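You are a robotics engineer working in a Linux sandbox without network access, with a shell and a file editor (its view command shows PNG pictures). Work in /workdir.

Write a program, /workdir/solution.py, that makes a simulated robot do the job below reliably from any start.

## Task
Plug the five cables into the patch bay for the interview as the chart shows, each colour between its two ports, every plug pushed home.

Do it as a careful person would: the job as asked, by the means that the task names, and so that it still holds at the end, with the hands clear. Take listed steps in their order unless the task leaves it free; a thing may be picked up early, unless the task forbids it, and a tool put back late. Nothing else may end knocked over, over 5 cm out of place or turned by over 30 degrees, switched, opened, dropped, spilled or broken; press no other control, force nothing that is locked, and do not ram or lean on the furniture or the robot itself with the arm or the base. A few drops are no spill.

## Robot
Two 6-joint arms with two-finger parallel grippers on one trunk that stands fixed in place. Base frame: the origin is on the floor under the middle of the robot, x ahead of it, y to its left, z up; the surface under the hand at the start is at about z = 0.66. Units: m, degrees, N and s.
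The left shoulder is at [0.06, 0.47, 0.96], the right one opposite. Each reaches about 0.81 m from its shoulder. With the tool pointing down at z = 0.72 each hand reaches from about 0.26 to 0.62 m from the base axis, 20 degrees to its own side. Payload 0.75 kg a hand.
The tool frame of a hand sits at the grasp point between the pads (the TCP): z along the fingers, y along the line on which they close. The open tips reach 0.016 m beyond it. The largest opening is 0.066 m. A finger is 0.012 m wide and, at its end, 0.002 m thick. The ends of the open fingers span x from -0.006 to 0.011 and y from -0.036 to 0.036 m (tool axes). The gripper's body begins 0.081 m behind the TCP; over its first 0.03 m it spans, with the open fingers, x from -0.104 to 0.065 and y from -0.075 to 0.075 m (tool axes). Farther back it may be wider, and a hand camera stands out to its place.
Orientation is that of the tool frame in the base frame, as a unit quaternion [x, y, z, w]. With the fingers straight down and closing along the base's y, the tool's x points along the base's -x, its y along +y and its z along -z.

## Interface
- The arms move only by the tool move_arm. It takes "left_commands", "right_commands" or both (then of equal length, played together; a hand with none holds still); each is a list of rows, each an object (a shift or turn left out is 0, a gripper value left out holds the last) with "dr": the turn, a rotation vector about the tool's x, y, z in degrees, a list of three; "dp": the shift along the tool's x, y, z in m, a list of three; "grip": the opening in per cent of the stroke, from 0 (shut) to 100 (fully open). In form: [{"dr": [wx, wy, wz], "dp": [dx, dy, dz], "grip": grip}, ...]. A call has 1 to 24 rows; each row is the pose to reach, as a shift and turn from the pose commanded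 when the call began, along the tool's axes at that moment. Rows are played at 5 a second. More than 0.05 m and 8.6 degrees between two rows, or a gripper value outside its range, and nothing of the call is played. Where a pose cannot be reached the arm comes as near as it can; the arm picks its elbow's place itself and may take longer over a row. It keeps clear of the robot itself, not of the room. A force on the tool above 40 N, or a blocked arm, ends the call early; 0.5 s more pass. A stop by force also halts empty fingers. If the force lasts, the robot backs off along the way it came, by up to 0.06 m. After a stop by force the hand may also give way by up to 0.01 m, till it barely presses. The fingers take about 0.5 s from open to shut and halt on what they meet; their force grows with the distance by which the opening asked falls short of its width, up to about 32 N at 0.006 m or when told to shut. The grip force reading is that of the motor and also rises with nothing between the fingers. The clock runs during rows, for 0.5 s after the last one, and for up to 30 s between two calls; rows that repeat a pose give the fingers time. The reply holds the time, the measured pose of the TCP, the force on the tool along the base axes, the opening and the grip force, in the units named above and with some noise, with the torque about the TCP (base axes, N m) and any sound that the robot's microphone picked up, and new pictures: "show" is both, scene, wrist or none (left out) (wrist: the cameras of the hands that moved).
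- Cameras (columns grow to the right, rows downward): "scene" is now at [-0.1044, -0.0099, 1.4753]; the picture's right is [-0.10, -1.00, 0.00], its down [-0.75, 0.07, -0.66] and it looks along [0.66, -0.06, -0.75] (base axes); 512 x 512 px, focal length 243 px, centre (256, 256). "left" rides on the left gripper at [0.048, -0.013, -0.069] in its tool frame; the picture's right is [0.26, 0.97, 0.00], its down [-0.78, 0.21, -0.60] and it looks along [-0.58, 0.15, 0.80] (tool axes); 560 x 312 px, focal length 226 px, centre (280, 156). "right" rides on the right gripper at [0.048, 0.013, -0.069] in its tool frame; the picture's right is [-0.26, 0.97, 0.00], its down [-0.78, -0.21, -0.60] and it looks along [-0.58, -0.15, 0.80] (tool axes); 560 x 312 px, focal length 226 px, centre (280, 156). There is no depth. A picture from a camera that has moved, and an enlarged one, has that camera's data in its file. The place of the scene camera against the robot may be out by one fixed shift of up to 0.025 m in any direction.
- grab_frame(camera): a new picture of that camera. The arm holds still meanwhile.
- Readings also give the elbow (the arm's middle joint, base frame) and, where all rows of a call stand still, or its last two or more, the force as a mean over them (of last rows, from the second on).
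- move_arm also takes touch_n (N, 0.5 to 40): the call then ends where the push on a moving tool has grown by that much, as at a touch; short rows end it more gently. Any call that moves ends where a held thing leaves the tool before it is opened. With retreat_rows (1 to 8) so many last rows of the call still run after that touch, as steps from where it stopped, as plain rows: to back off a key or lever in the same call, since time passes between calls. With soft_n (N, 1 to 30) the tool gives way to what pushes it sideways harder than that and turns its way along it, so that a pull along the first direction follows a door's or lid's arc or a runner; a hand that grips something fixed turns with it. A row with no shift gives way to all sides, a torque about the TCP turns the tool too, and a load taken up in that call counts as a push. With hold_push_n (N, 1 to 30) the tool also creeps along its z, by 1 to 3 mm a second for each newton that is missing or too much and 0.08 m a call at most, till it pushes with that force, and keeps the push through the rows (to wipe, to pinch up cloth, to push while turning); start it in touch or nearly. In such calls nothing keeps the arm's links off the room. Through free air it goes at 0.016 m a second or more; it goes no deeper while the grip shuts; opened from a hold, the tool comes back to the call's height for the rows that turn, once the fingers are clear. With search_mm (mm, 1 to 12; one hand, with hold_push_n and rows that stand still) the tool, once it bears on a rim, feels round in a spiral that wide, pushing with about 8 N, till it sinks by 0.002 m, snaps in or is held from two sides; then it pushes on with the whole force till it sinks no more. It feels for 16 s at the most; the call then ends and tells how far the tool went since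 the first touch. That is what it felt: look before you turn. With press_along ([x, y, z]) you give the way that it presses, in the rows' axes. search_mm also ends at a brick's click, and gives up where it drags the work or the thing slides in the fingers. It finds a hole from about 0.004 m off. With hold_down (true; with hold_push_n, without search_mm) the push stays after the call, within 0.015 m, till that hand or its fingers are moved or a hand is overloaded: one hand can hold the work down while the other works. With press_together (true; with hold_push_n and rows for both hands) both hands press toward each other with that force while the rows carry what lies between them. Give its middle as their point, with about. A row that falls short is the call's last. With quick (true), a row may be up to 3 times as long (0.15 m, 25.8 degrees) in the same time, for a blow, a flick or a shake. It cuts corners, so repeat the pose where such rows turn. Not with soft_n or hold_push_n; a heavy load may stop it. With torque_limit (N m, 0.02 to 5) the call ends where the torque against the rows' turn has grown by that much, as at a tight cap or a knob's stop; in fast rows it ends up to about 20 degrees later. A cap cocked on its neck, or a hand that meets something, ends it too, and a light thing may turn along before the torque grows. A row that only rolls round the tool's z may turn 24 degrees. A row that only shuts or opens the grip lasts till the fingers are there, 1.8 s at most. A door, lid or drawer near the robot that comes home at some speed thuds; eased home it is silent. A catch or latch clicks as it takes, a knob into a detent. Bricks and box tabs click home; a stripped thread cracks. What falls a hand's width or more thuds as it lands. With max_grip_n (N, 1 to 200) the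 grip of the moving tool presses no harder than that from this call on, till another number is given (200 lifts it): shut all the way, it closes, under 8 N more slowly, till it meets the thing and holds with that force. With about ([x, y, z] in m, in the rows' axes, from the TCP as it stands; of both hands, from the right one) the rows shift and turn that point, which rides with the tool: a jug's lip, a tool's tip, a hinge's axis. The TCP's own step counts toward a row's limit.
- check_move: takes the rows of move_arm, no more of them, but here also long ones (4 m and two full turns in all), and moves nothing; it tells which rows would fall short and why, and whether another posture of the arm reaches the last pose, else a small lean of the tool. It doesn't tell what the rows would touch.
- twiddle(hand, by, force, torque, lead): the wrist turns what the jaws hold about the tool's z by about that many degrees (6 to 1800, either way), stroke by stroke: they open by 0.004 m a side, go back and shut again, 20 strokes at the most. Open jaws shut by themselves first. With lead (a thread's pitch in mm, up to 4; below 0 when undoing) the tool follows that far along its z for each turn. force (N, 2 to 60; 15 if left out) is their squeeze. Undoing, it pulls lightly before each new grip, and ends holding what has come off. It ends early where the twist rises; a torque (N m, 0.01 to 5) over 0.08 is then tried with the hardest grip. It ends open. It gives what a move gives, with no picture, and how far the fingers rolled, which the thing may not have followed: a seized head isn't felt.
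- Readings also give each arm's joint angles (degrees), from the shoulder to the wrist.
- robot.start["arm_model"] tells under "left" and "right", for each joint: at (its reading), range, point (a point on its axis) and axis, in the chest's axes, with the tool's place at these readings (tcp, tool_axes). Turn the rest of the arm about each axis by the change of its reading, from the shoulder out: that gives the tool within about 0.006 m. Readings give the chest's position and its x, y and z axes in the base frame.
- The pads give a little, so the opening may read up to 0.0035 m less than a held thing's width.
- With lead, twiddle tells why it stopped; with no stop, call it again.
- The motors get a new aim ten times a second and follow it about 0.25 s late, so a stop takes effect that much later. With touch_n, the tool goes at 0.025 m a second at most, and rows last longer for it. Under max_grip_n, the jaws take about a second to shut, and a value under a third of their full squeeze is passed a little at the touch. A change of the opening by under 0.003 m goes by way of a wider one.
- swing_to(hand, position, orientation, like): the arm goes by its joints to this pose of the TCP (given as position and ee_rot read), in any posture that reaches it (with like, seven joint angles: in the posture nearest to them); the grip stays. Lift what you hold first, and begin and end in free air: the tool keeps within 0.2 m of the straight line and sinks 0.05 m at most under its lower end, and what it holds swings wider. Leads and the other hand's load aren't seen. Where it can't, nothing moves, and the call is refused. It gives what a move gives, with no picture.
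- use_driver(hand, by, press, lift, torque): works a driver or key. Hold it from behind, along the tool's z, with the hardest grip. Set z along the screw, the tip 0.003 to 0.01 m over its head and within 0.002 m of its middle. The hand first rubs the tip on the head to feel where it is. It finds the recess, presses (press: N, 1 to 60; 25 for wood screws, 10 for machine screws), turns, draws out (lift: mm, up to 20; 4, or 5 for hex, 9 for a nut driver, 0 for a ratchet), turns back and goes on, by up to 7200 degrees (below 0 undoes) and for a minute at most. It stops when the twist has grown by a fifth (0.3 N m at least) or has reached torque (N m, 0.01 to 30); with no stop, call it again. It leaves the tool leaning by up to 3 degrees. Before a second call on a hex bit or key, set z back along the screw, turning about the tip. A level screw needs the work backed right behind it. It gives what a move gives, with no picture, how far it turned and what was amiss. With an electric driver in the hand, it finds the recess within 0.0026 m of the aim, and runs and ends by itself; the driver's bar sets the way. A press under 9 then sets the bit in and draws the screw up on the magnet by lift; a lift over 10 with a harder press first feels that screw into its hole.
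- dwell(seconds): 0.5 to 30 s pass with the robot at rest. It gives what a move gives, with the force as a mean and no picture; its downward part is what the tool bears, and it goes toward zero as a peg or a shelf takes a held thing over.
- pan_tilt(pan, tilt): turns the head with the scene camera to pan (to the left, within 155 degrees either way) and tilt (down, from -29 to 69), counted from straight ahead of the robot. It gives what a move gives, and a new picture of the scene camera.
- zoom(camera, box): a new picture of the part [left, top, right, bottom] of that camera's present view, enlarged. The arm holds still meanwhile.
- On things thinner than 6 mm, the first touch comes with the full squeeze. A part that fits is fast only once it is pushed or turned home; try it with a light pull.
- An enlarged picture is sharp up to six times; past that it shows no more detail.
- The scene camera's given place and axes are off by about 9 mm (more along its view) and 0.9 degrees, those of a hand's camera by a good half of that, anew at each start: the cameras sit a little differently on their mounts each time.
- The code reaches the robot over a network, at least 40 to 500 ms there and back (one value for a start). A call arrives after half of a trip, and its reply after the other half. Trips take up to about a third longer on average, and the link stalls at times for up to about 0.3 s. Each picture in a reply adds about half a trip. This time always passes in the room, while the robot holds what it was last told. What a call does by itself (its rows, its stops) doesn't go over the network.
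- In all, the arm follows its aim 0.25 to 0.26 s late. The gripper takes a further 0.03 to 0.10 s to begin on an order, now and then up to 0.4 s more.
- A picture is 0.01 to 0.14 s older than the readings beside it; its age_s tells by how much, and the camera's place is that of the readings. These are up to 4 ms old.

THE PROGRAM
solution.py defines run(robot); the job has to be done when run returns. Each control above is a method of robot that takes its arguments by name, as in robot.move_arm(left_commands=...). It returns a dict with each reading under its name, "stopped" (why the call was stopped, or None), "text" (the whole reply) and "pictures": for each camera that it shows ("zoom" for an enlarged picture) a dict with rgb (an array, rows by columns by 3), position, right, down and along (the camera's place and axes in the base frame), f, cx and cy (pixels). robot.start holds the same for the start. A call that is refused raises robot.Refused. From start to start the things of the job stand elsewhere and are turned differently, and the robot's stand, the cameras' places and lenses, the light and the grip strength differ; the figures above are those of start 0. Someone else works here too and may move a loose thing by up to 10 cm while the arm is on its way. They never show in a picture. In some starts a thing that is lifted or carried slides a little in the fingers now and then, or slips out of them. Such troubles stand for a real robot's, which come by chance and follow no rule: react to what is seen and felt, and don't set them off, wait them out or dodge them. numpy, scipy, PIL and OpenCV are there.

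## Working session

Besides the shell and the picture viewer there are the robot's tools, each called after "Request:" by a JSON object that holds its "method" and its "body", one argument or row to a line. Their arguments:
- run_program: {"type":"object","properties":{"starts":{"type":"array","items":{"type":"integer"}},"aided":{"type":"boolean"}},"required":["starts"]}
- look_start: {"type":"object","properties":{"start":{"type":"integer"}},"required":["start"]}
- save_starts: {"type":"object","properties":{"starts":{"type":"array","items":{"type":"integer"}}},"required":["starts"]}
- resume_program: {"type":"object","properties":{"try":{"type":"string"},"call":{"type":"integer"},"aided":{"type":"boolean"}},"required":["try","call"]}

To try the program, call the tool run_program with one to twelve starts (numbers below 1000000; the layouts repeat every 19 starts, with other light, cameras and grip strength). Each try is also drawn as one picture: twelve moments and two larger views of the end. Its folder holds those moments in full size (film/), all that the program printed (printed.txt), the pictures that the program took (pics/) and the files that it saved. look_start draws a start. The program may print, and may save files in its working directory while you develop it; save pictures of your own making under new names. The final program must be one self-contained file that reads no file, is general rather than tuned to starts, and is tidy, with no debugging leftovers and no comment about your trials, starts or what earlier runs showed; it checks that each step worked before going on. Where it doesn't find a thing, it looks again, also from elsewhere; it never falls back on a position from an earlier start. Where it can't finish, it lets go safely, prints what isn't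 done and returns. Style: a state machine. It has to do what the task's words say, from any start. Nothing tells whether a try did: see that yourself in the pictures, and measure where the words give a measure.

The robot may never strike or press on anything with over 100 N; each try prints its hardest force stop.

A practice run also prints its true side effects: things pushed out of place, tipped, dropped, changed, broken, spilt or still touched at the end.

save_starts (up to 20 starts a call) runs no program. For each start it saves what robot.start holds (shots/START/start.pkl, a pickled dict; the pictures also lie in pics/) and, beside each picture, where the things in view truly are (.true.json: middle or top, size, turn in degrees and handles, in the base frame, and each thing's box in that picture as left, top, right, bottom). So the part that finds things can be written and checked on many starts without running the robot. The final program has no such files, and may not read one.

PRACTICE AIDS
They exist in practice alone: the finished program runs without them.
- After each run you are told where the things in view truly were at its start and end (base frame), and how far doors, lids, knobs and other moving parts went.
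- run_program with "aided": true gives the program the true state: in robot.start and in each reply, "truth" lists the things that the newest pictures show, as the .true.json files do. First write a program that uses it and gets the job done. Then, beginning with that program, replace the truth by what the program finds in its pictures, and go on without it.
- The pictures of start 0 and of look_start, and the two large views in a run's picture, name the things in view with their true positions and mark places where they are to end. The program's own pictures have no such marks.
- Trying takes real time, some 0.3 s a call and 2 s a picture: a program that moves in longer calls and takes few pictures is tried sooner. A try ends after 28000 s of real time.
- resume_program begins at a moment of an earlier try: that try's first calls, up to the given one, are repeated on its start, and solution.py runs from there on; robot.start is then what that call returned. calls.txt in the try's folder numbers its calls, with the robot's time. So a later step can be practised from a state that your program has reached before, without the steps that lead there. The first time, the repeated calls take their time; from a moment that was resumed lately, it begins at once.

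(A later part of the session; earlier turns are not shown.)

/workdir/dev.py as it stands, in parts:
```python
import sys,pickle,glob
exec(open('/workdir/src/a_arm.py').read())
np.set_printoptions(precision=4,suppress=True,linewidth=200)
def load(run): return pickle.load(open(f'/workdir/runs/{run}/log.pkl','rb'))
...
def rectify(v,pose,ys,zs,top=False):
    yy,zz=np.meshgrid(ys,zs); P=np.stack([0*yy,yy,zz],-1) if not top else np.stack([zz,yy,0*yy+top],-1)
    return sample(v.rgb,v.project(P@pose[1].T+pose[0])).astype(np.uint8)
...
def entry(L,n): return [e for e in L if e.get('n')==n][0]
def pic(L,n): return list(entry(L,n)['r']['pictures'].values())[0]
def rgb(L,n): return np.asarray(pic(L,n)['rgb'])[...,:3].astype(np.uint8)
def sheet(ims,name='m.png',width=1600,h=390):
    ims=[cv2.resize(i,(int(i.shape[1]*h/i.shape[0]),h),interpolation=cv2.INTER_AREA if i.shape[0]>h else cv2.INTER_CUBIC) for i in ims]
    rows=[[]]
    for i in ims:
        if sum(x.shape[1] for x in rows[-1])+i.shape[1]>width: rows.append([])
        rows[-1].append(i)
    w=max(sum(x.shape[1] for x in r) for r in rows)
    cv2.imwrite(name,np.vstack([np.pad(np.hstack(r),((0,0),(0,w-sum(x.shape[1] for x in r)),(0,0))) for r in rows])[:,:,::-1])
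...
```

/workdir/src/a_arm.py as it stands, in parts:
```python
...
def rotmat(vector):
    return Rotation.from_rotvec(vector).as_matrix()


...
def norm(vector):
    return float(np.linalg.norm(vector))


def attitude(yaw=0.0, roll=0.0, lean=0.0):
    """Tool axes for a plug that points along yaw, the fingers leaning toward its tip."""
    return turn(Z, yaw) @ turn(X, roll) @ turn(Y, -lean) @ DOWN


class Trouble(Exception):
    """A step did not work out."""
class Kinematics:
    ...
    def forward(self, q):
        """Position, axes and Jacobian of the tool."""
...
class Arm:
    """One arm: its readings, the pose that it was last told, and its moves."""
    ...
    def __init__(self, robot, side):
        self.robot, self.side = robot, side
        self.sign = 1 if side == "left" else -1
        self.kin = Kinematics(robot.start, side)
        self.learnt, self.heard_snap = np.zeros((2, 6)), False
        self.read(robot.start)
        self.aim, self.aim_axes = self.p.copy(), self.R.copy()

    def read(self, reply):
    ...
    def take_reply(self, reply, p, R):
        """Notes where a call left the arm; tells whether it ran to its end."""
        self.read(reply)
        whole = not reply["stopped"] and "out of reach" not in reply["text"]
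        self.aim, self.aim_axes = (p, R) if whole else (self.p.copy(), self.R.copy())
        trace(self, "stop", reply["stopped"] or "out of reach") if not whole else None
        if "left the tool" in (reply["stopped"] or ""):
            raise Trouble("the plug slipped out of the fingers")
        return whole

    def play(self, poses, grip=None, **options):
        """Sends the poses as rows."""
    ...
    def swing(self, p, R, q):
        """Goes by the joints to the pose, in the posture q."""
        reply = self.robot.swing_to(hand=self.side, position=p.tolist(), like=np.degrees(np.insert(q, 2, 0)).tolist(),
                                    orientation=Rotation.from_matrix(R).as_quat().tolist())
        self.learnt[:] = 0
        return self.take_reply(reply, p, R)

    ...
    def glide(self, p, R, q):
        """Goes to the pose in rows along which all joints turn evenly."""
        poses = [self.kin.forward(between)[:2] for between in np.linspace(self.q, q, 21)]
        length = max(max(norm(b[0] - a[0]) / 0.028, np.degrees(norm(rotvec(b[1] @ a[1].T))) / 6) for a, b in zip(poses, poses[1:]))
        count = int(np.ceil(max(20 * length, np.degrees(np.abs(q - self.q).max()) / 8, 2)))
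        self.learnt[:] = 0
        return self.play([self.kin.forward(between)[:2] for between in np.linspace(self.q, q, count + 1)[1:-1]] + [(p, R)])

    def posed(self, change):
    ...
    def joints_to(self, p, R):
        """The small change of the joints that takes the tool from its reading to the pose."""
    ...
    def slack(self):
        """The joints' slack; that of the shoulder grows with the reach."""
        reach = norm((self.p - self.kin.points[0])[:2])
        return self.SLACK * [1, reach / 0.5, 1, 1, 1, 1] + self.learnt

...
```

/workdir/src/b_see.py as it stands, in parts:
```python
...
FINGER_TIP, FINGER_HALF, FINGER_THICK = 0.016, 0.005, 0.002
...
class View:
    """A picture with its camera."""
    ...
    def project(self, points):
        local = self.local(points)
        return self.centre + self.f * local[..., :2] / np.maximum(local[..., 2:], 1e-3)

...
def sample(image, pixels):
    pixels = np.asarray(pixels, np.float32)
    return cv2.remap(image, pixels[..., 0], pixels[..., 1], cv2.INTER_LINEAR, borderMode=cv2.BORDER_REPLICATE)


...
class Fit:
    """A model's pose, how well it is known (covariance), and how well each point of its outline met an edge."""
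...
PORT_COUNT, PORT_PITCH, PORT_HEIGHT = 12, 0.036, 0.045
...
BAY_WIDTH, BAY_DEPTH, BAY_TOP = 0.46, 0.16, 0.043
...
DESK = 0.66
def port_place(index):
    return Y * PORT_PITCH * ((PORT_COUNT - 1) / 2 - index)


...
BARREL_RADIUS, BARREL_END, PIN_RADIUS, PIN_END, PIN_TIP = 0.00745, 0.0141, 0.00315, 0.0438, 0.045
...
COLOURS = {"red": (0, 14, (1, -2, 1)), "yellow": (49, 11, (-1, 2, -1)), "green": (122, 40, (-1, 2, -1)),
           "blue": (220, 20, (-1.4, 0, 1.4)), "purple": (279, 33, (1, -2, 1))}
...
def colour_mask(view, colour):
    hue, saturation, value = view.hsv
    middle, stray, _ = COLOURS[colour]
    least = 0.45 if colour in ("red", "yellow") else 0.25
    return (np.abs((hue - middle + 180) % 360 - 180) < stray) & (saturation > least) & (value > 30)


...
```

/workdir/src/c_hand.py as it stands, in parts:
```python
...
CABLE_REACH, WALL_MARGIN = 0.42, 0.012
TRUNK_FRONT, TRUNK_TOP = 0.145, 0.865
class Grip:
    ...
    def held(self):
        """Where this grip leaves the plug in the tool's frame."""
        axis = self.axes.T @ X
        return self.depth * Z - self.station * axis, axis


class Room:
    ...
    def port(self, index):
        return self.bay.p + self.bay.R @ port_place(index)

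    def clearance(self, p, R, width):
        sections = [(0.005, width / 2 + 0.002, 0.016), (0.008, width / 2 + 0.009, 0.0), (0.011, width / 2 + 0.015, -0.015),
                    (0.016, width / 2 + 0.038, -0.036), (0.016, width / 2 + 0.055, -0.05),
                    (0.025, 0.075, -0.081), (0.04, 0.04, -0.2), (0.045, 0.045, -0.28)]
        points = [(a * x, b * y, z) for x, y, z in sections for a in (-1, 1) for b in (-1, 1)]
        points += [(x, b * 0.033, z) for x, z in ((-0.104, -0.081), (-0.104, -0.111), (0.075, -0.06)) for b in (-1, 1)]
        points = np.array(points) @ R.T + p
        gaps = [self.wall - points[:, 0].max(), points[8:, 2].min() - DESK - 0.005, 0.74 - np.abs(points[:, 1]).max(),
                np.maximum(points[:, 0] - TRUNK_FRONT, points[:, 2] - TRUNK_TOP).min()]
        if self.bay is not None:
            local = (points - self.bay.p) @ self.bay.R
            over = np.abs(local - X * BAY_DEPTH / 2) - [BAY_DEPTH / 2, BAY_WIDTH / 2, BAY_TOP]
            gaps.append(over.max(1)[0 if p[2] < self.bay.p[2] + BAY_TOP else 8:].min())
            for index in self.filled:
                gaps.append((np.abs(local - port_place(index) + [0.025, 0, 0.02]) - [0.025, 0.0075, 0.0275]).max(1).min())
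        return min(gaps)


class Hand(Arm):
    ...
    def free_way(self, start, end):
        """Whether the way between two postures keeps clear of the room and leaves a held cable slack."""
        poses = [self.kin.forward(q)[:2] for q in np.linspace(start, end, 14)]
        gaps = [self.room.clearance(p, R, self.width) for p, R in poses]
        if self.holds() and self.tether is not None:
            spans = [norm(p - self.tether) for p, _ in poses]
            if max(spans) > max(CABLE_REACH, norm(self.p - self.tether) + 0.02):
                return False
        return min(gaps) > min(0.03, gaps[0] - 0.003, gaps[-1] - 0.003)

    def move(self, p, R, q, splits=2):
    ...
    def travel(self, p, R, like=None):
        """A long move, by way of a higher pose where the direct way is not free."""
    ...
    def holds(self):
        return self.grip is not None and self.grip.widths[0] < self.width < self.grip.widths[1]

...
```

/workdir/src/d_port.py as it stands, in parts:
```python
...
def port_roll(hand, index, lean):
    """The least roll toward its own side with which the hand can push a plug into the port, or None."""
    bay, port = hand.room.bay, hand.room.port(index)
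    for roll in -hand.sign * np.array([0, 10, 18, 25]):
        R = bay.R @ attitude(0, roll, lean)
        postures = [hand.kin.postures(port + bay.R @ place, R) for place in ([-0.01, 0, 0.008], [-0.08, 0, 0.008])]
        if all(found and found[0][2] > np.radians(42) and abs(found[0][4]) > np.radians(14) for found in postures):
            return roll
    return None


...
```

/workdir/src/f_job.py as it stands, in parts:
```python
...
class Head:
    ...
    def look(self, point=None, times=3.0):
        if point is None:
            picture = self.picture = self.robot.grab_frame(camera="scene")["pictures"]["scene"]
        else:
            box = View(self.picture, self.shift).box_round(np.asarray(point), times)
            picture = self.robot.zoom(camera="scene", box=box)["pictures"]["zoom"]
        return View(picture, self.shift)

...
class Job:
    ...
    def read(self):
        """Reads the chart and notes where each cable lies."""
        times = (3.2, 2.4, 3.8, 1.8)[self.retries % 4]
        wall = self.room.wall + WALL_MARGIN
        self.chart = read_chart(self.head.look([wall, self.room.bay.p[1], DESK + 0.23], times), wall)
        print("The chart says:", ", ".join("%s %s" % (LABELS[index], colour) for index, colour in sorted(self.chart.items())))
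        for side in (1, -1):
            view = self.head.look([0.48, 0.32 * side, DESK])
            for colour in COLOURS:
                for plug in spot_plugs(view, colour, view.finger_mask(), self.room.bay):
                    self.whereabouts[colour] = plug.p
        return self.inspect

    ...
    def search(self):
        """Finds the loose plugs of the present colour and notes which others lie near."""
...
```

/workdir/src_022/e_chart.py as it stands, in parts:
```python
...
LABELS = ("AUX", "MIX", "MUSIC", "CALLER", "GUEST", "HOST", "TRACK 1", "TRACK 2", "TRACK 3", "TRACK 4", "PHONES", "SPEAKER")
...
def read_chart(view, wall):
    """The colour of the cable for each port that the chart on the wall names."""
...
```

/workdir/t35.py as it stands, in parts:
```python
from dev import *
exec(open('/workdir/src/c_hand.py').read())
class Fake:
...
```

```bash
cd /workdir; cat > t46.py <<'EOF'
from dev import *
def leads(run,side):
    L=load(run)
    class Rb: start=L[0]['start']
    a=Arm(Rb,side); out={}
    for e in L:
        if 'n' not in e: continue
        r,k=e['r'],e['args']
        if e['call']=='move_arm' and side+'_commands' in k:
            c=k[side+'_commands'][-1]; p=a.aim+a.aim_axes@np.array(c['dp']); R=a.aim_axes@rotmat(np.radians(c['dr']))
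        elif e['call']=='swing_to' and k['hand']==side:
            p=np.array(k['position']); R=Rotation.from_quat(k['orientation']).as_matrix()
        else: continue
        q0=a.q.copy()
        try: a.take_reply(r,p,R)
        except Trouble: pass
        out[e['n']]=(np.degrees(a.joints_to(a.aim,a.aim_axes)),np.degrees(a.q-q0),np.degrees(a.slack()),np.degrees(a.q))
    return out
if __name__=='__main__':
    o=leads(sys.argv[1],sys.argv[2])
    for n in range(int(sys.argv[3]),int(sys.argv[4])+1):
        if n in o: print(n,'lead',o[n][0].round(2),'moved',o[n][1].round(1),'sl',o[n][2][:,1].round(2))
EOF
python t46.py 026_start125 left 293 326; python t46.py 026_start123 left 56 72
```

```text
294 lead [-0.18  0.92 -1.44  0.96 -0.32 -0.29] moved [-3.4  6.4 -0.6  2.  -7.4  3.6] sl [-2.18 -0.31]
296 lead [-0.12  0.86 -1.43  0.29 -0.14 -0.17] moved [-1.3  6.7 -3.7 -1.5 -4.4  1.9] sl [-2.24 -0.31]
297 lead [-0.08  0.67 -0.95  0.54 -0.02 -0.19] moved [ 0.   0.6 -0.8  0.   0.5 -0.1] sl [-2.24 -0.31]
299 lead [-0.12  0.73 -1.19  0.71 -0.05 -0.49] moved [ 0.9  1.7 -3.7  0.6  2.2 -0.2] sl [-2.28 -0.32]
300 lead [-0.23  0.71 -1.23  0.79  0.02 -0.52] moved [-0.1  0.1 -0.1  0.1 -0.2 -0.2] sl [-2.28 -0.32]
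302 lead [-0.24 -1.28 -0.1   0.52 -0.51 -0.34] moved [-1.5 -1.6  2.7 -0.6 -1.6 -0.9] sl [-2.26 -0.32]
303 lead [-0.19  0.94 -1.61  0.42  0.35 -0.43] moved [-0.1  0.5  0.   0.7 -0.7  0.5] sl [-2.26 -0.32]
304 lead [-0.35  0.79 -1.55  1.12  0.35 -1.34] moved [-0.5  0.7 -1.3 -0.2  0.7 -0.6] sl [-2.27 -0.32]
305 lead [-0.38  0.75 -1.54  1.27  0.36 -1.59] moved [ 0.   0.  -0.1  0.   0.1 -0.1] sl [-2.27 -0.32]
306 lead [-0.43  0.74 -1.53  1.32  0.37 -1.6 ] moved [0. 0. 0. 0. 0. 0.] sl [-2.28 -0.32]
307 lead [-0.45  0.72 -1.49  1.31  0.38 -1.57] moved [0. 0. 0. 0. 0. 0.] sl [-2.28 -0.32]
308 lead [-0.36  0.7  -1.34  1.07  0.33 -1.13] moved [-0.1  0.  -0.1  0.   0.  -0.2] sl [-2.28 -0.32]
309 lead [-0.25  0.64 -0.65  0.62 -0.04 -0.53] moved [-0.1  0.1 -0.2  0.5  0.4 -0.8] sl [-2.27 -0.32]
311 lead [ 0.09  0.65 -0.41  0.28 -0.02 -0.32] moved [ 0.1  0.   0.5 -0.3 -0.3  0.7] sl [-2.26 -0.32]
312 lead [-0.05  0.67 -1.4   0.65  0.05 -0.17] moved [ 0.2  0.  -0.4  0.   0.3 -0.5] sl [-2.27 -0.32]
313 lead [-0.26  0.59 -1.1   0.28 -0.23 -0.27] moved [-0.3  0.  -0.2  0.1 -0.1  0.3] sl [-2.28 -0.32]
314 lead [ 0.    0.54 -0.41  0.76 -0.2  -0.6 ] moved [ 0.2  0.   0.6 -0.1 -0.2  0.1] sl [-2.26 -0.32]
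315 lead [-0.26  0.59 -1.23  0.49  0.14 -0.28] moved [-0.1  0.  -0.5  0.3 -0.3 -0.3] sl [-2.28 -0.32]
316 lead [ 0.09  0.57 -0.57  0.35  0.19 -0.2 ] moved [ 0.   0.1  0.5 -0.4  0.4  0.3] sl [-2.26 -0.32]
318 lead [-0.06  0.53 -1.34  0.93 -0.1  -0.82] moved [ 0.2  0.  -0.3  0.   0.   0.5] sl [-2.27 -0.32]
319 lead [-0.31  0.45 -1.07  0.93  0.02 -0.76] moved [-0.2  0.   0.   0.  -0.3 -0.3] sl [-2.28 -0.32]
320 lead [-0.04  0.52 -0.43  0.53 -0.16 -0.45] moved [ 0.   0.   0.   0.4  0.7 -0.4] sl [-2.26 -0.32]
321 lead [ 0.05  0.46 -1.04  0.4  -0.34 -0.41] moved [ 0.1  0.  -0.2 -0.6 -0.3  0.2] sl [-2.28 -0.32]
322 lead [-0.19  0.51 -0.74  1.02  0.06 -0.92] moved [ 0.   0.   0.6  0.  -0.4  0.3] sl [-2.26 -0.32]
323 lead [-0.15  0.53 -1.65  0.52  0.18 -0.37] moved [-0.2  0.  -0.2  0.6  0.2 -0.7] sl [-2.26 -0.32]
325 lead [-0.51  0.86 -1.74  0.37  0.32 -0.45] moved [-0.2  0.1 -0.9  0.5  0.2 -0.7] sl [-2.28 -0.32]
326 lead [-0.69  0.81 -1.66 -0.01  0.14 -0.51] moved [ 0.   0.2 -0.4  0.2  0.3 -0.2] sl [-2.28 -0.32]
57 lead [ 0.03  0.77 -1.09 -0.85 -0.14  1.29] moved [-0.7  0.9 -1.1 -0.4 -0.1 -0.5] sl [-2.15 -0.3 ]
58 lead [ 0.31  0.79 -0.77 -0.63 -0.38  0.85] moved [ 0.   0.   0.1 -0.3  0.6  0.5] sl [-2.16 -0.3 ]
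59 lead [-0.05  1.03 -1.91 -0.17 -0.76  0.45] moved [-0.6  0.2 -0.3  0.7 -0.1 -1. ] sl [-2.16 -0.3 ]
60 lead [-0.08  0.89 -1.32 -1.06 -0.07  1.09] moved [ 0.   0.1 -0.7  0.2 -0.7 -0.4] sl [-2.17 -0.3 ]
61 lead [-0.06  0.91 -0.92 -0.5  -0.2   0.68] moved [ 0.   0.  -0.1 -0.7  0.5  0.4] sl [-2.18 -0.3 ]
62 lead [-0.01  0.86 -1.34 -0.27 -0.67  0.88] moved [ 0.   0.   0.1  0.7  0.  -0.5] sl [-2.17 -0.3 ]
63 lead [ 0.15  0.92 -1.42 -0.94 -0.46  0.94] moved [ 0.1  0.  -0.1 -0.2 -0.3  0.2] sl [-2.17 -0.3 ]
64 lead [-0.15  0.89 -1.43 -0.84 -0.47  0.89] moved [0. 0. 0. 0. 0. 0.] sl [-2.17 -0.3 ]
66 lead [-0.18  0.79 -1.19 -0.67 -0.02  1.08] moved [-0.1  0.1  0.  -0.5  0.3 -0.1] sl [-2.18 -0.31]
67 lead [-0.16  0.8  -0.92 -0.17 -0.35  0.5 ] moved [-0.1  0.   1.   0.5  0.2  0.4] sl [-2.15 -0.3 ]
68 lead [-0.06  0.76 -1.42 -0.65 -0.43  0.7 ] moved [-0.1  0.1 -1.  -0.2 -0.3 -0.5] sl [-2.17 -0.3 ]
69 lead [ 0.06  0.68 -1.24 -0.35 -0.17  0.64] moved [0.3 0.  0.  0.3 0.2 0.4] sl [-2.18 -0.3 ]
70 lead [-0.15  0.72 -0.88 -0.72 -0.71  0.94] moved [-0.1  0.   0.7 -0.4  0.1 -0.3] sl [-2.16 -0.3 ]
71 lead [-0.13  0.66 -1.37 -0.97 -0.08  1.36] moved [-0.1  0.  -0.6  0.6 -0.6 -0.3] sl [-2.16 -0.3 ]
```

```bash
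cd /workdir; cat > t47.py <<'EOF'
from t46 import *
import re
for run in sys.argv[1:]:
    L=load(run); O={s:leads(run,s) for s in ('left','right')}
    dirty={'left':0,'right':0}; out=[]; acc=[]
    for e in L:
        if 'n' in e:
            k=e['args']
            for s in dirty:
                mine=(s+'_commands' in k) or k.get('hand')==s
                if mine and (e['r'].get('stopped') or 'out of reach' in e['r']['text']): dirty[s]=1
                elif mine and e['call']=='swing_to': dirty[s]=0
        m=re.match(r'\d+ #(\d+) ([lr]) (creep|pushed)',e.get('trace',''))
        if m:
            s={'l':'left','r':'right'}[m.group(2)]
            if m.group(3)=='creep': acc.append(O[s][int(m.group(1))][0])
            elif acc:
                a=np.array(acc); out.append('%s%s n%d sh%.1f el%.1f'%(s[0],'*' if dirty[s] else '',len(a),a[:,1].max(),a[:,2].min())); acc=[]
    print(run,' | '.join(out))
EOF
python t47.py 026_start12{0,3,4,5,7} 025_start40
```

```text
026_start120 l n2 sh-0.2 el-1.1 | r n14 sh-0.2 el-0.6 | l* n7 sh0.4 el-0.6 | r n2 sh-0.2 el-0.9 | l n1 sh-0.5 el-0.8 | r n1 sh-0.2 el-1.0 | r n1 sh-0.3 el-0.9 | r n6 sh-0.3 el-1.5 | r n1 sh-0.3 el-0.5 | r n1 sh-0.6 el-0.6
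026_start123 l* n42 sh1.1 el-1.9 | l* n13 sh0.9 el-1.4 | l* n23 sh0.8 el-1.7 | l* n37 sh1.0 el-2.0 | r n3 sh-0.2 el-0.9 | l n3 sh-0.3 el-1.1 | r n1 sh-0.3 el-0.7 | l* n2 sh-0.3 el-1.4 | r n4 sh-0.4 el-0.8 | r* n2 sh0.2 el-1.3 | l n4 sh-0.2 el-1.0 | r n5 sh-0.2 el-0.6 | l n3 sh-0.1 el-0.9
026_start124 l n2 sh-0.5 el-0.7 | r n3 sh-0.3 el-0.3 | r n1 sh-0.4 el-0.6 | r n3 sh-0.4 el-0.7 | r n1 sh-0.1 el-1.1 | r n6 sh-0.2 el-0.7 | r* n13 sh-0.4 el-1.0 | l n1 sh-0.3 el-0.9 | r n4 sh-0.1 el-0.7 | l n6 sh-0.3 el-0.8
026_start125 l n5 sh-0.3 el-0.8 | r n1 sh-0.3 el-0.8 | l n2 sh-0.2 el-1.2 | r n1 sh-0.3 el-0.9 | l* n18 sh0.8 el-1.7 | l* n16 sh0.7 el-1.4 | l* n24 sh0.6 el-1.4 | l* n36 sh0.7 el-1.4 | l n6 sh-0.4 el-1.1 | r n2 sh-0.5 el-0.6 | l n4 sh-0.4 el-0.7 | r n2 sh-0.3 el-0.7 | l n1 sh-0.2 el-1.0
026_start127 l n2 sh-0.4 el-0.6 | r n1 sh-0.4 el-0.6 | l n1 sh-0.3 el-0.7 | r n1 sh-0.4 el-0.6 | l n2 sh-0.4 el-0.8 | r n5 sh-0.2 el-0.9 | r n1 sh-0.3 el-0.8 | l n4 sh-0.2 el-0.8 | r n2 sh-0.3 el-0.5 | l n2 sh-0.4 el-0.6
025_start40 r n4 sh-0.4 el-0.8 | r n4 sh-0.4 el-0.5 | r n6 sh-0.4 el-0.7 | r n3 sh-0.4 el-0.5 | r n7 sh-0.2 el-0.7 | r n1 sh-0.3 el-0.5 | r n2 sh-0.1 el-0.8 | l n1 sh-0.3 el-0.9 | r n2 sh-0.1 el-0.5 | l n1 sh-0.2 el-1.1
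```

```bash
cd /workdir; cp -r src src_026; python - <<'EOF'
def sub(p,*pairs):
    s=open(p).read()
    for a,b in pairs:
        assert s.count(a)==1,(p,a,s.count(a)); s=s.replace(a,b)
    open(p,'w').write(s)
sub('src/a_arm.py',
("self.learnt, self.heard_snap = np.zeros((2, 6)), False","self.learnt, self.heard_snap, self.aim_known = np.zeros((2, 6)), False, True"),
('''        self.aim, self.aim_axes = (p, R) if whole else (self.p.copy(), self.R.copy())
''','''        self.aim, self.aim_axes = (p, R) if whole else (self.p.copy(), self.R.copy())
        self.aim_known &= whole
'''),
('''        self.learnt[:] = 0
        return self.take_reply(reply, p, R)''','''        self.learnt[:], self.aim_known = 0, True
        return self.take_reply(reply, p, R)'''),
('''        """Goes to the pose in rows along which all joints turn evenly."""''',
'''        """Goes to the pose in rows along which all joints turn evenly.

        Rows count from the commanded pose, which a stop leaves in doubt; a swing on the spot sets it anew.
        """'''),
('''        return self.play([self.kin.forward(between)[:2] for between in np.linspace(self.q, q, count + 1)[1:-1]] + [(p, R)])
''','''        whole = self.play([self.kin.forward(between)[:2] for between in np.linspace(self.q, q, count + 1)[1:-1]] + [(p, R)])
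        if whole and not self.aim_known:
            with suppress(self.robot.Refused):
                return self.swing(p, R, q)
        return whole
'''))
sub('src/c_hand.py',
('''    def clearance(self, p, R, width):
''','''    def bay_gaps(self, points):
        """How far each point is from the bay's case."""
        if self.bay is None:
            return np.ones(len(points))
        local = (points - self.bay.p) @ self.bay.R
        return (np.abs(local - X * BAY_DEPTH / 2) - [BAY_DEPTH / 2, BAY_WIDTH / 2, BAY_TOP]).max(1)

    def clearance(self, p, R, width):
        """The least gap round the hand; the fingertips may reach down to the desk and to the bay's top."""
'''),
('''                np.maximum(points[:, 0] - TRUNK_FRONT, points[:, 2] - TRUNK_TOP).min()]
        if self.bay is not None:
            local = (points - self.bay.p) @ self.bay.R
            over = np.abs(local - X * BAY_DEPTH / 2) - [BAY_DEPTH / 2, BAY_WIDTH / 2, BAY_TOP]
            gaps.append(over.max(1)[0 if p[2] < self.bay.p[2] + BAY_TOP else 8:].min())
            for index in self.filled:
                gaps.append((np.abs(local - port_place(index) + [0.025, 0, 0.02]) - [0.025, 0.0075, 0.0275]).max(1).min())
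        return min(gaps)
''','''                np.maximum(points[:, 0] - TRUNK_FRONT, points[:, 2] - TRUNK_TOP).min(),
                self.bay_gaps(points)[0 if p[2] < DESK + PORT_HEIGHT + BAY_TOP else 8:].min()]
        for index in self.filled:
            local = (points - self.port(index)) @ self.bay.R
            gaps.append((np.abs(local + [0.025, 0, 0.02]) - [0.025, 0.0075, 0.0275]).max(1).min())
        return min(gaps)
'''),
('''        gaps = [self.room.clearance(p, R, self.width) for p, R in poses]
        if self.holds() and self.tether is not None:
            spans = [norm(p - self.tether) for p, _ in poses]
            if max(spans) > max(CABLE_REACH, norm(self.p - self.tether) + 0.02):
                return False
        return min(gaps) > min(0.03, gaps[0] - 0.003, gaps[-1] - 0.003)
''','''        tips = np.array([FINGER_TIP * Z] + [self.centre + k * self.axis for k in (-0.03, PIN_TIP) if self.holds()])
        if self.holds() and self.tether is not None:
            spans = [norm(p - self.tether) for p, _ in poses]
            if max(spans) > max(CABLE_REACH, norm(self.p - self.tether) + 0.02):
                return False
        gaps = np.array([(self.room.clearance(p, R, self.width), self.room.bay_gaps(tips @ R.T + p).min()) for p, R in poses])
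        return np.all(gaps > np.minimum(0.03, gaps[[0, -1]].min(0) - 0.003))
'''))
sub('src/d_port.py',
('''    for roll in -hand.sign * np.array([0, 10, 18, 25]):
        R = bay.R @ attitude(0, roll, lean)
        postures = [hand.kin.postures(port + bay.R @ place, R) for place in ([-0.01, 0, 0.008], [-0.08, 0, 0.008])]
        if all(found and found[0][2] > np.radians(42) and abs(found[0][4]) > np.radians(14) for found in postures):
            return roll
    return None
''','''    for roll, spare in ((0, 6), (10, 6), (18, 6), (25, 3.5)):
        R = bay.R @ attitude(0, -hand.sign * roll, lean)
        postures = [hand.kin.postures(port + bay.R @ place, R) for place in ([-0.01, 0, 0.008], [-0.08, 0, 0.008])]
        if all(postures):
            _, shoulder, elbow, _, wrist, _ = np.degrees([found[0] for found in postures]).T
            if shoulder.max() < np.degrees(hand.kin.limits[1, 1]) - spare and elbow.min() > 42 and abs(wrist).min() > 14:
                return -hand.sign * roll
    return None
'''))
EOF
cat > t48.py <<'EOF'
from dev import *
import re
from collections import Counter
def env(src):
    g=dict(globals()); exec(open(src+'/c_hand.py').read(),g); return g
G=[env('src_026'),env('src')]
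C=Counter()
for run in sys.argv[1:]:
    L=load(run)
    class Rb: start=L[0]['start']; Refused=KeyError
    H=[]
    for g in G:
        room=g['Room'](); H.append({s:g['Hand'](Rb,s,room) for s in ('left','right')})
    last=None; held={}
    for e in L:
        if 'n' in e and 'left_position' in e['r']: last=e['r']
        t=e.get('trace','')
        m=re.search(r'scene bay \[(.*?)\] \[(.*?)\]',t)
        if m:
            for h in H: h['left'].room.bay=Fit(np.r_[np.array(m.group(1).split(),float)[:2],0.705],np.eye(3),None)
        m=re.search(r' room \[(.*?)\] (\S+)',t)
        if m:
            for h in H: h['left'].room.wall=float(m.group(2))
        m=re.search(r' ([lr]) held \[(.*?)\] (\S+)',t)
        if m: held[m.group(1)]=(np.array(m.group(2).split(),float)/1000,float(m.group(3)))
        m=re.search(r' ([lr]) travel (\d) \[(.*?)\] \[(.*?)\]',t)
        if m and last:
            s={'l':'left','r':'right'}[m.group(1)]; q=np.radians(np.array(m.group(4).split(),float)); res=[]
            for g,h in zip(G,H):
                a=h[s]; a.read(last); a.grip=None
                if 0.003<a.width<0.0155 and s[0] in held:
                    a.grip=g['Grip']('pin' if a.width<0.008 else 'barrel',0,30,False); a.centre,l=held[s[0]]; a.axis=np.array([-np.cos(np.radians(l)),0,np.sin(np.radians(l))])
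                legs=[]; a.move=lambda p,R,q: legs.append(p) or True
                try: a.travel(*a.kin.forward(q)[:2],q); res.append(len(legs)-1)
                except Trouble: res.append(None)
            C[tuple(res),a.holds()]+=1
            if res[0]!=res[1]: print(run,t[:48],a.p.round(2),a.holds(),res)
print(C)
EOF
time python t48.py 026_start1{19,20,21,22,23,24,25,26,27,28} 024_start36 | tail -40
```

```text
026_start119 286 #208 l travel 0 [0.403 0.049 0.862] [34.1 40 [0.5  0.25 0.78] True [0, 1]
026_start119 378 #276 l travel 0 [0.338 -0.088 0.825] [71.4 4 [0.48 0.4  0.79] True [0, 1]
026_start120 225 #183 l travel 0 [0.345 -0.038 0.825] [72.0 4 [0.54 0.33 0.79] True [0, 1]
026_start120 448 #366 l travel 0 [0.403 0.051 0.862] [35.0 39 [0.46 0.27 0.79] True [0, 1]
026_start121 114 #85 l travel 0 [0.406 0.053 0.862] [30.6 44. [0.49 0.19 0.78] True [0, 1]
026_start122 136 #87 l travel 0 [0.397 0.052 0.862] [46.9 35. [0.59 0.23 0.79] True [0, 1]
026_start122 748 #484 r travel 0 [0.396 -0.052 0.862] [46.5 3 [ 0.58 -0.39  0.79] True [0, 1]
026_start122 970 #630 r travel 0 [0.401 -0.051 0.862] [42.6 3 [ 0.57 -0.46  0.79] True [0, 1]
026_start123 521 #425 l travel 0 [0.402 0.050 0.862] [34.6 39 [0.48 0.29 0.79] True [0, 1]
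026_start123 724 #571 l travel 0 [0.399 0.054 0.862] [41.2 36 [0.51 0.33 0.79] True [0, 1]
026_start123 902 #697 r travel 0 [0.402 -0.051 0.862] [35.2 3 [ 0.49 -0.38  0.79] True [0, 1]
026_start123 1080 #824 r travel 0 [0.400 -0.049 0.861] [39.3  [ 0.52 -0.46  0.79] True [0, 1]
026_start124 112 #82 l travel 0 [0.402 0.052 0.862] [34.9 39. [0.56 0.23 0.78] True [0, 1]
026_start124 625 #490 r travel 0 [0.404 -0.054 0.863] [35.3 3 [ 0.55 -0.42  0.79] True [0, 1]
026_start124 718 #557 r travel 0 [0.400 -0.210 0.825] [50.0 2 [ 0.53 -0.51  0.79] True [0, 1]
026_start124 786 #613 r travel 0 [0.403 -0.053 0.863] [35.1 3 [ 0.54 -0.49  0.78] True [0, 1]
026_start125 116 #90 l travel 0 [0.400 0.051 0.862] [38.7 37. [0.51 0.32 0.79] True [0, 1]
026_start125 268 #210 l travel 0 [0.402 0.051 0.862] [35.3 39 [0.49 0.35 0.79] True [0, 1]
026_start125 361 #285 l travel 0 [0.341 0.006 0.825] [69.3 40 [0.46 0.52 0.79] True [0, 1]
026_start126 662 #509 r travel 0 [0.402 -0.051 0.862] [34.4 3 [ 0.48 -0.47  0.78] True [0, 1]
026_start127 113 #88 l travel 0 [0.401 0.052 0.863] [34.8 39. [0.51 0.32 0.78] True [0, 1]
026_start127 258 #201 l travel 0 [0.400 0.052 0.863] [34.7 39 [0.48 0.34 0.79] True [0, 1]
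026_start127 344 #267 l travel 0 [0.348 0.001 0.825] [69.1 41 [0.45 0.51 0.79] True [0, 1]
026_start127 410 #319 l travel 0 [0.402 0.052 0.863] [34.7 39 [0.47 0.4  0.79] True [0, 1]
026_start128 608 #491 r travel 0 [0.403 -0.050 0.862] [34.7 3 [ 0.55 -0.45  0.78] True [0, 1]
026_start128 756 #604 r travel 0 [0.400 -0.049 0.862] [39.0 3 [ 0.56 -0.52  0.78] True [0, 1]
026_start128 784 #631 l travel 0 [0.403 0.041 0.770] [61.9 45 [ 0.42 -0.04  0.84] True [0, 1]
024_start36 680 #556 r travel 0 [0.400 -0.051 0.862] [39.9 3 [ 0.58 -0.41  0.79] True [0, 1]
024_start36 859 #703 r travel 0 [0.401 -0.049 0.862] [34.7 4 [ 0.57 -0.5   0.79] True [0, 1]
024_start36 891 #729 l travel 0 [0.415 0.047 0.766] [60.4 45 [ 0.43 -0.05  0.84] True [0, 1]
024_start36 965 #792 l travel 0 [0.415 0.048 0.766] [60.6 45 [ 0.43 -0.04  0.84] True [0, 1]
024_start36 1042 #856 l travel 0 [0.415 0.047 0.766] [60.7 4 [ 0.43 -0.04  0.84] True [0, 1]
024_start36 1122 #923 l travel 0 [0.413 0.051 0.767] [56.9 4 [ 0.43 -0.04  0.84] True [0, 1]
Counter({((0, 0), False): 627, ((0, 0), True): 269, ((0, 1), True): 33, ((1, 1), False): 14, ((1, 1), True): 7})
real	0m11.746s
user	0m10.191s
sys	0m0.945s
```

```bash
cd /workdir; grep -e chart -e Setback -e '=== read' runs/026_start123/printed.txt | head -8 | cut -c1-200; grep -h ' - chart' runs/026*/printed.txt | cut -d' ' -f4- | awk 'NR<=22' | cut -c1-120; python - <<'EOF'
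exec(open('/workdir/dev.py').read())
L=load('026_start123')
ns=[e['n'] for e in L if e.get('call')=='zoom' and e['args']['camera']=='scene'][:12]; print(ns, [entry(L,n)['args']['box'] for n in ns])
sheet([rgb(L,n) for n in ns[1:2]+ns[3:4]],h=512)
EOF
```

```text
20 #15 - === read 
Setback in read: a name is missing on the chart
37 #30 - === read 
37 #31 - chart [0.211 0.351 0.255 0.225 0.261] [1.7 1.8 1.6 1.8 0.9] [5.0 3.0 2.0 4.0 1.0]
37 #31 - chart [0.374 0.302 0.311 0.367 0.272] [0.1 0.3 0.2 0.1 2.0] [1.0 3.0 2.0 0.0 4.0]
The chart says: MIX purple, MUSIC green, CALLER yellow, GUEST blue, HOST red, TRACK 1 blue, TRACK 2 red, TRACK 3 green, TRACK 4 yellow, PHONES purple
Setback in insert: the yellow plug does not line up with its port
Setback in insert: the yellow plug does not line up with its port
chart [0.153 0.233 0.204 0.180 0.234] [1.7 1.9 1.7 1.9 0.9] [5.0 3.0 2.0 4.0 1.0]
chart [0.297 0.287 0.304 0.260 0.215] [0.2 0.3 0.2 0.2 2.1] [1.0 3.0 2.0 0.0 4.0]
chart [0.133 0.240 0.185 0.158 0.216] [1.8 2.0 1.6 2.0 0.9] [5.0 3.0 2.0 4.0 1.0]
chart [0.303 0.280 0.260 0.278 0.157] [0.1 0.3 0.2 0.2 2.0] [1.0 3.0 2.0 0.0 4.0]
chart [0.178 0.281 0.233 0.200 0.302] [1.8 1.9 1.6 1.8 0.9] [5.0 3.0 2.0 4.0 1.0]
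chart [0.314 0.337 0.321 0.285 0.253] [0.2 0.3 0.2 0.2 2.0] [1.0 3.0 2.0 0.0 4.0]
chart [0.165 0.242 0.200 0.156 0.199] [1.7 2.0 1.6 2.0 0.9] [5.0 3.0 2.0 4.0 1.0]
chart [0.317 0.283 0.307 0.281 0.191] [0.1 0.3 0.2 0.2 2.0] [1.0 3.0 2.0 0.0 4.0]
chart [0.211 0.351 0.255 0.225 0.261] [1.7 1.8 1.6 1.8 0.9] [5.0 3.0 2.0 4.0 1.0]
chart [0.374 0.302 0.311 0.367 0.272] [0.1 0.3 0.2 0.1 2.0] [1.0 3.0 2.0 0.0 4.0]
chart [0.204 0.293 0.217 0.187 0.214] [1.7 1.9 1.6 1.9 0.9] [5.0 3.0 2.0 4.0 1.0]
chart [0.328 0.305 0.305 0.307 0.195] [0.1 0.3 0.2 0.2 2.0] [1.0 3.0 2.0 0.0 4.0]
chart [0.151 0.279 0.185 0.165 0.206] [1.8 1.9 1.6 2.0 1.0] [5.0 3.0 2.0 4.0 1.0]
chart [0.297 0.299 0.289 0.276 0.187] [0.2 0.3 0.1 0.2 2.1] [1.0 3.0 2.0 0.0 4.0]
chart [0.176 0.298 0.240 0.238 0.260] [1.7 1.9 1.6 1.8 1.0] [5.0 3.0 2.0 4.0 1.0]
chart [0.311 0.351 0.352 0.336 0.301] [0.1 0.2 0.2 0.2 1.9] [1.0 3.0 2.0 0.0 4.0]
chart [0.170 0.274 0.187 0.185 0.236] [1.7 1.9 1.6 2.0 0.9] [5.0 3.0 2.0 4.0 1.0]
chart [0.272 0.287 0.276 0.297 0.199] [0.2 0.3 0.2 0.2 2.1] [1.0 3.0 2.0 0.0 4.0]
chart [0.186 0.264 0.193 0.169 0.221] [1.7 2.0 1.6 1.9 1.0] [5.0 3.0 2.0 4.0 1.0]
chart [0.304 0.279 0.296 0.301 0.199] [0.1 0.3 0.2 0.2 2.0] [1.0 3.0 2.0 0.0 4.0]
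[8, 16, 23, 31, 32, 33, 34, 35, 292, 293, 361, 362] [[176, 168, 318, 310], [164, 84, 324, 244], [178, 168, 320, 310], [137, 58, 350, 271], [68, 159, 239, 330], [228, 148, 398, 319], [178, 168, 320, 310], [68, 159, 239, 330], [178, 168, 320, 310], [68, 159, 239, 330], [178, 168, 320, 310], [68, 159, 239, 330]]
```

View /workdir/m.png

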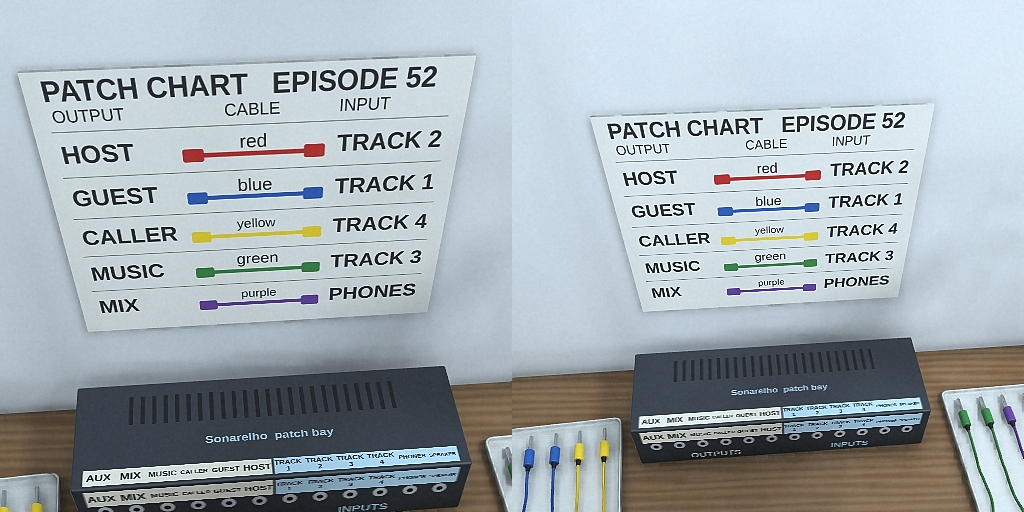

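```bash
cd /workdir; cat > t49.py <<'EOF'
from dev import *
import re
exec(open('src/e_chart.py').read())
L=load('026_start123')
room=[e['trace'] for e in L if ' - room ' in e.get('trace','')][0]; wall=float(room.split()[-1])+0.012
b=[e['trace'] for e in L if 'scene bay' in e.get('trace','')][0]
f=lambda t:np.array(re.search(r'\[(.*?)\]',t).group(1).split(),float)
view=View(pic(L,16),f(room)-f(b))
sideways, height = np.meshgrid(np.arange(0.5, -0.6, -0.001), np.arange(1.2, DESK + 0.05, -0.001))
places = np.stack([np.full_like(height, wall), sideways, height], -1); pixels=view.project(places)
for colour in COLOURS:
    painted = sample(colour_mask(view, colour).astype(np.float32), pixels) * view.holds(pixels) > 0.5
    labels, count = ndimage.label(ndimage.maximum_filter(painted, (9, 131)))
    for k in range(count):
        sel=painted & (labels == k + 1); m=places[sel]
        if np.ptp(m[:,1])>0.05: print(colour,len(m),m[:,1].min().round(3),m[:,1].max().round(3),m[:,2].min().round(3),m[:,2].max().round(3),sample(view.hsv[1],pixels)[sel].mean())
EOF
python t49.py
```

```text
red 845 -0.124 0.014 1.008 1.021 0.6328643
yellow 872 -0.124 0.015 0.918 0.93 0.6228125
green 973 -0.124 0.016 0.872 0.885 0.4475656
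blue 6 -0.027 0.107 1.073 1.088 0.24234343
blue 7 0.063 0.117 1.027 1.029 0.23374154
blue 17 -0.239 -0.145 1.013 1.028 0.2312119
blue 4 0.069 0.127 1.014 1.016 0.24008805
blue 1096 -0.216 0.126 0.962 0.983 0.5971533
blue 13 0.045 0.128 0.924 0.938 0.23519558
blue 10 -0.229 -0.155 0.923 0.936 0.2348841
blue 21 0.055 0.122 0.878 0.89 0.23111193
blue 12 -0.238 -0.143 0.878 0.889 0.23797198
blue 16 -0.237 -0.139 0.833 0.846 0.2383068
purple 954 -0.123 0.016 0.826 0.84 0.46081933
```

```bash
cd /workdir; python - <<'EOF'
def sub(p,*pairs):
    s=open(p).read()
    for a,b in pairs:
        assert s.count(a)==1,(p,a,s.count(a)); s=s.replace(a,b)
    open(p,'w').write(s)
sub('src/e_chart.py',
('''view.holds(pixels) > 0.5
''','''view.holds(pixels) > 0.5
        painted = ndimage.binary_opening(painted, np.ones((5, 5)))
'''))
sub('src/f_job.py',
('''        """Reads the chart and notes where each cable lies."""
        times = (3.2, 2.4, 3.8, 1.8)[self.retries % 4]
        wall = self.room.wall + WALL_MARGIN
        self.chart = read_chart(self.head.look([wall, self.room.bay.p[1], DESK + 0.23], times), wall)
        print("The chart says:", ", ".join("%s %s" % (LABELS[index], colour) for index, colour in sorted(self.chart.items())))
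''','''        """Reads the chart till two readings agree, and notes where each cable lies."""
        wall, readings = self.room.wall + WALL_MARGIN, []
        for times in (3.2, 2.8, 3.6, 2.4, 2.0):
            with suppress(Trouble):
                readings.append(read_chart(self.head.look([wall, self.room.bay.p[1], DESK + 0.23], times), wall))
                if readings[-1] in readings[:-1]:
                    break
        else:
            raise Trouble("the chart is not legible")
        self.chart = readings[-1]
        print("The chart says:", ", ".join(LABELS[index] + " " + self.chart[index] for index in sorted(self.chart)))
'''))
EOF
cat > t50.py <<'EOF'
from dev import *
import re
exec(open('src/e_chart.py').read())
f=lambda t:np.array(re.search(r'\[(.*?)\]',t).group(1).split(),float)
strips={}; ok=0
for run in sorted(glob.glob('runs/018*')+glob.glob('runs/019*')+glob.glob('runs/02*')):
    run=run[5:]; L=load(run)
    try: room=[e['trace'] for e in L if ' - room ' in e.get('trace','')][0]
    except IndexError: continue
    wall=float(room.split()[-1])+0.012
    b=[e['trace'] for e in L if 'scene bay' in e.get('trace','')][0]
    n=int(re.search(r'#(\d+)',room).group(1))+1
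    view=View(pic(L,n),f(room)-f(b))
    try: c=read_chart(view,wall)
    except Trouble as t: c=str(t)
    if c=={5:'red',7:'red',4:'blue',6:'blue',3:'yellow',9:'yellow',2:'green',8:'green',1:'purple',10:'purple'}: ok+=1
    else: print(run,c)
    v=View(pic(L,int(re.search(r'#(\d+)',b).group(1)))); rv=np.array(re.findall(r'\[(.*?)\]',b)[1].split(),float)
    strips[int(run.split('start')[1])%19]=rectify(v,(f(b),rotmat(np.radians(rv))),np.linspace(0.225,-0.225,780),np.linspace(0.04,0.008,44))
print(ok,sorted(strips))
S=[strips[k] for k in sorted(strips)]; S+= [S[0]*0]*(len(S)%2); h=len(S)//2
cv2.imwrite('m.png',np.hstack([np.vstack(S[:h]),np.vstack(S[h:])])[:,:,::-1])
EOF
time python t50.py
```

```text
Traceback (most recent call last):
  File "/workdir/t50.py", line 7, in <module>
    run=run[5:]; L=load(run)
                   ~~~~^^^^^
  File "/workdir/dev.py", line 4, in load
    def load(run): return pickle.load(open(f'/workdir/runs/{run}/log.pkl','rb'))
                                      ~~~~^^^^^^^^^^^^^^^^^^^^^^^^^^^^^^^^^^^^^
FileNotFoundError: [Errno 2] No such file or directory: '/workdir/runs/021_start6/log.pkl'

real	0m7.379s
user	0m6.126s
sys	0m1.213s
```

View /workdir/m.png

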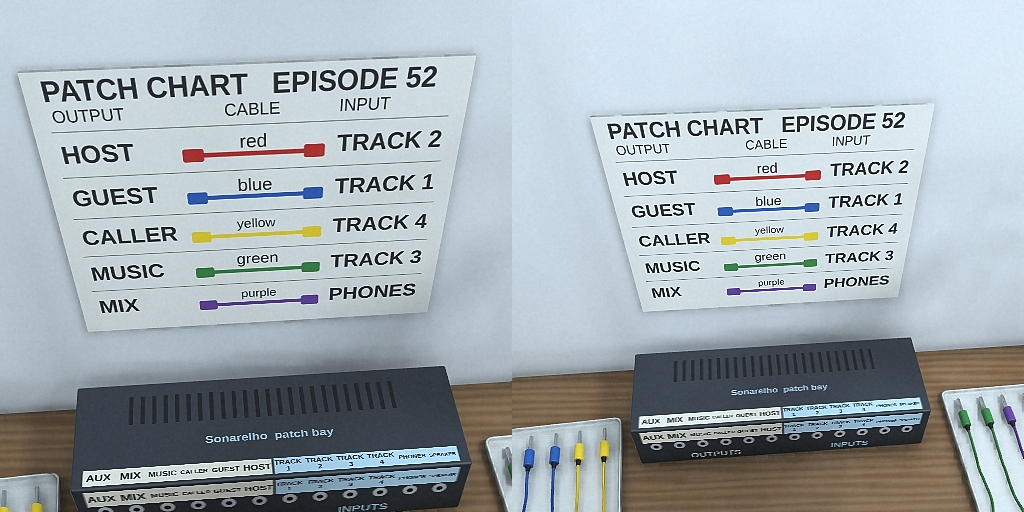

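```bash
cd /workdir; sed -i 's/    run=run\[5:\]; L=load(run)/    if not glob.glob(run+"\/log.pkl"): continue\n    run=run[5:]; L=load(run)/' t50.py; time python t50.py
```

```text
34 [0, 1, 2, 3, 4, 5, 6, 7, 8, 9, 10, 11, 12, 13, 14, 15, 16, 17, 18]
real	0m25.247s
user	0m22.653s
sys	0m2.092s
```

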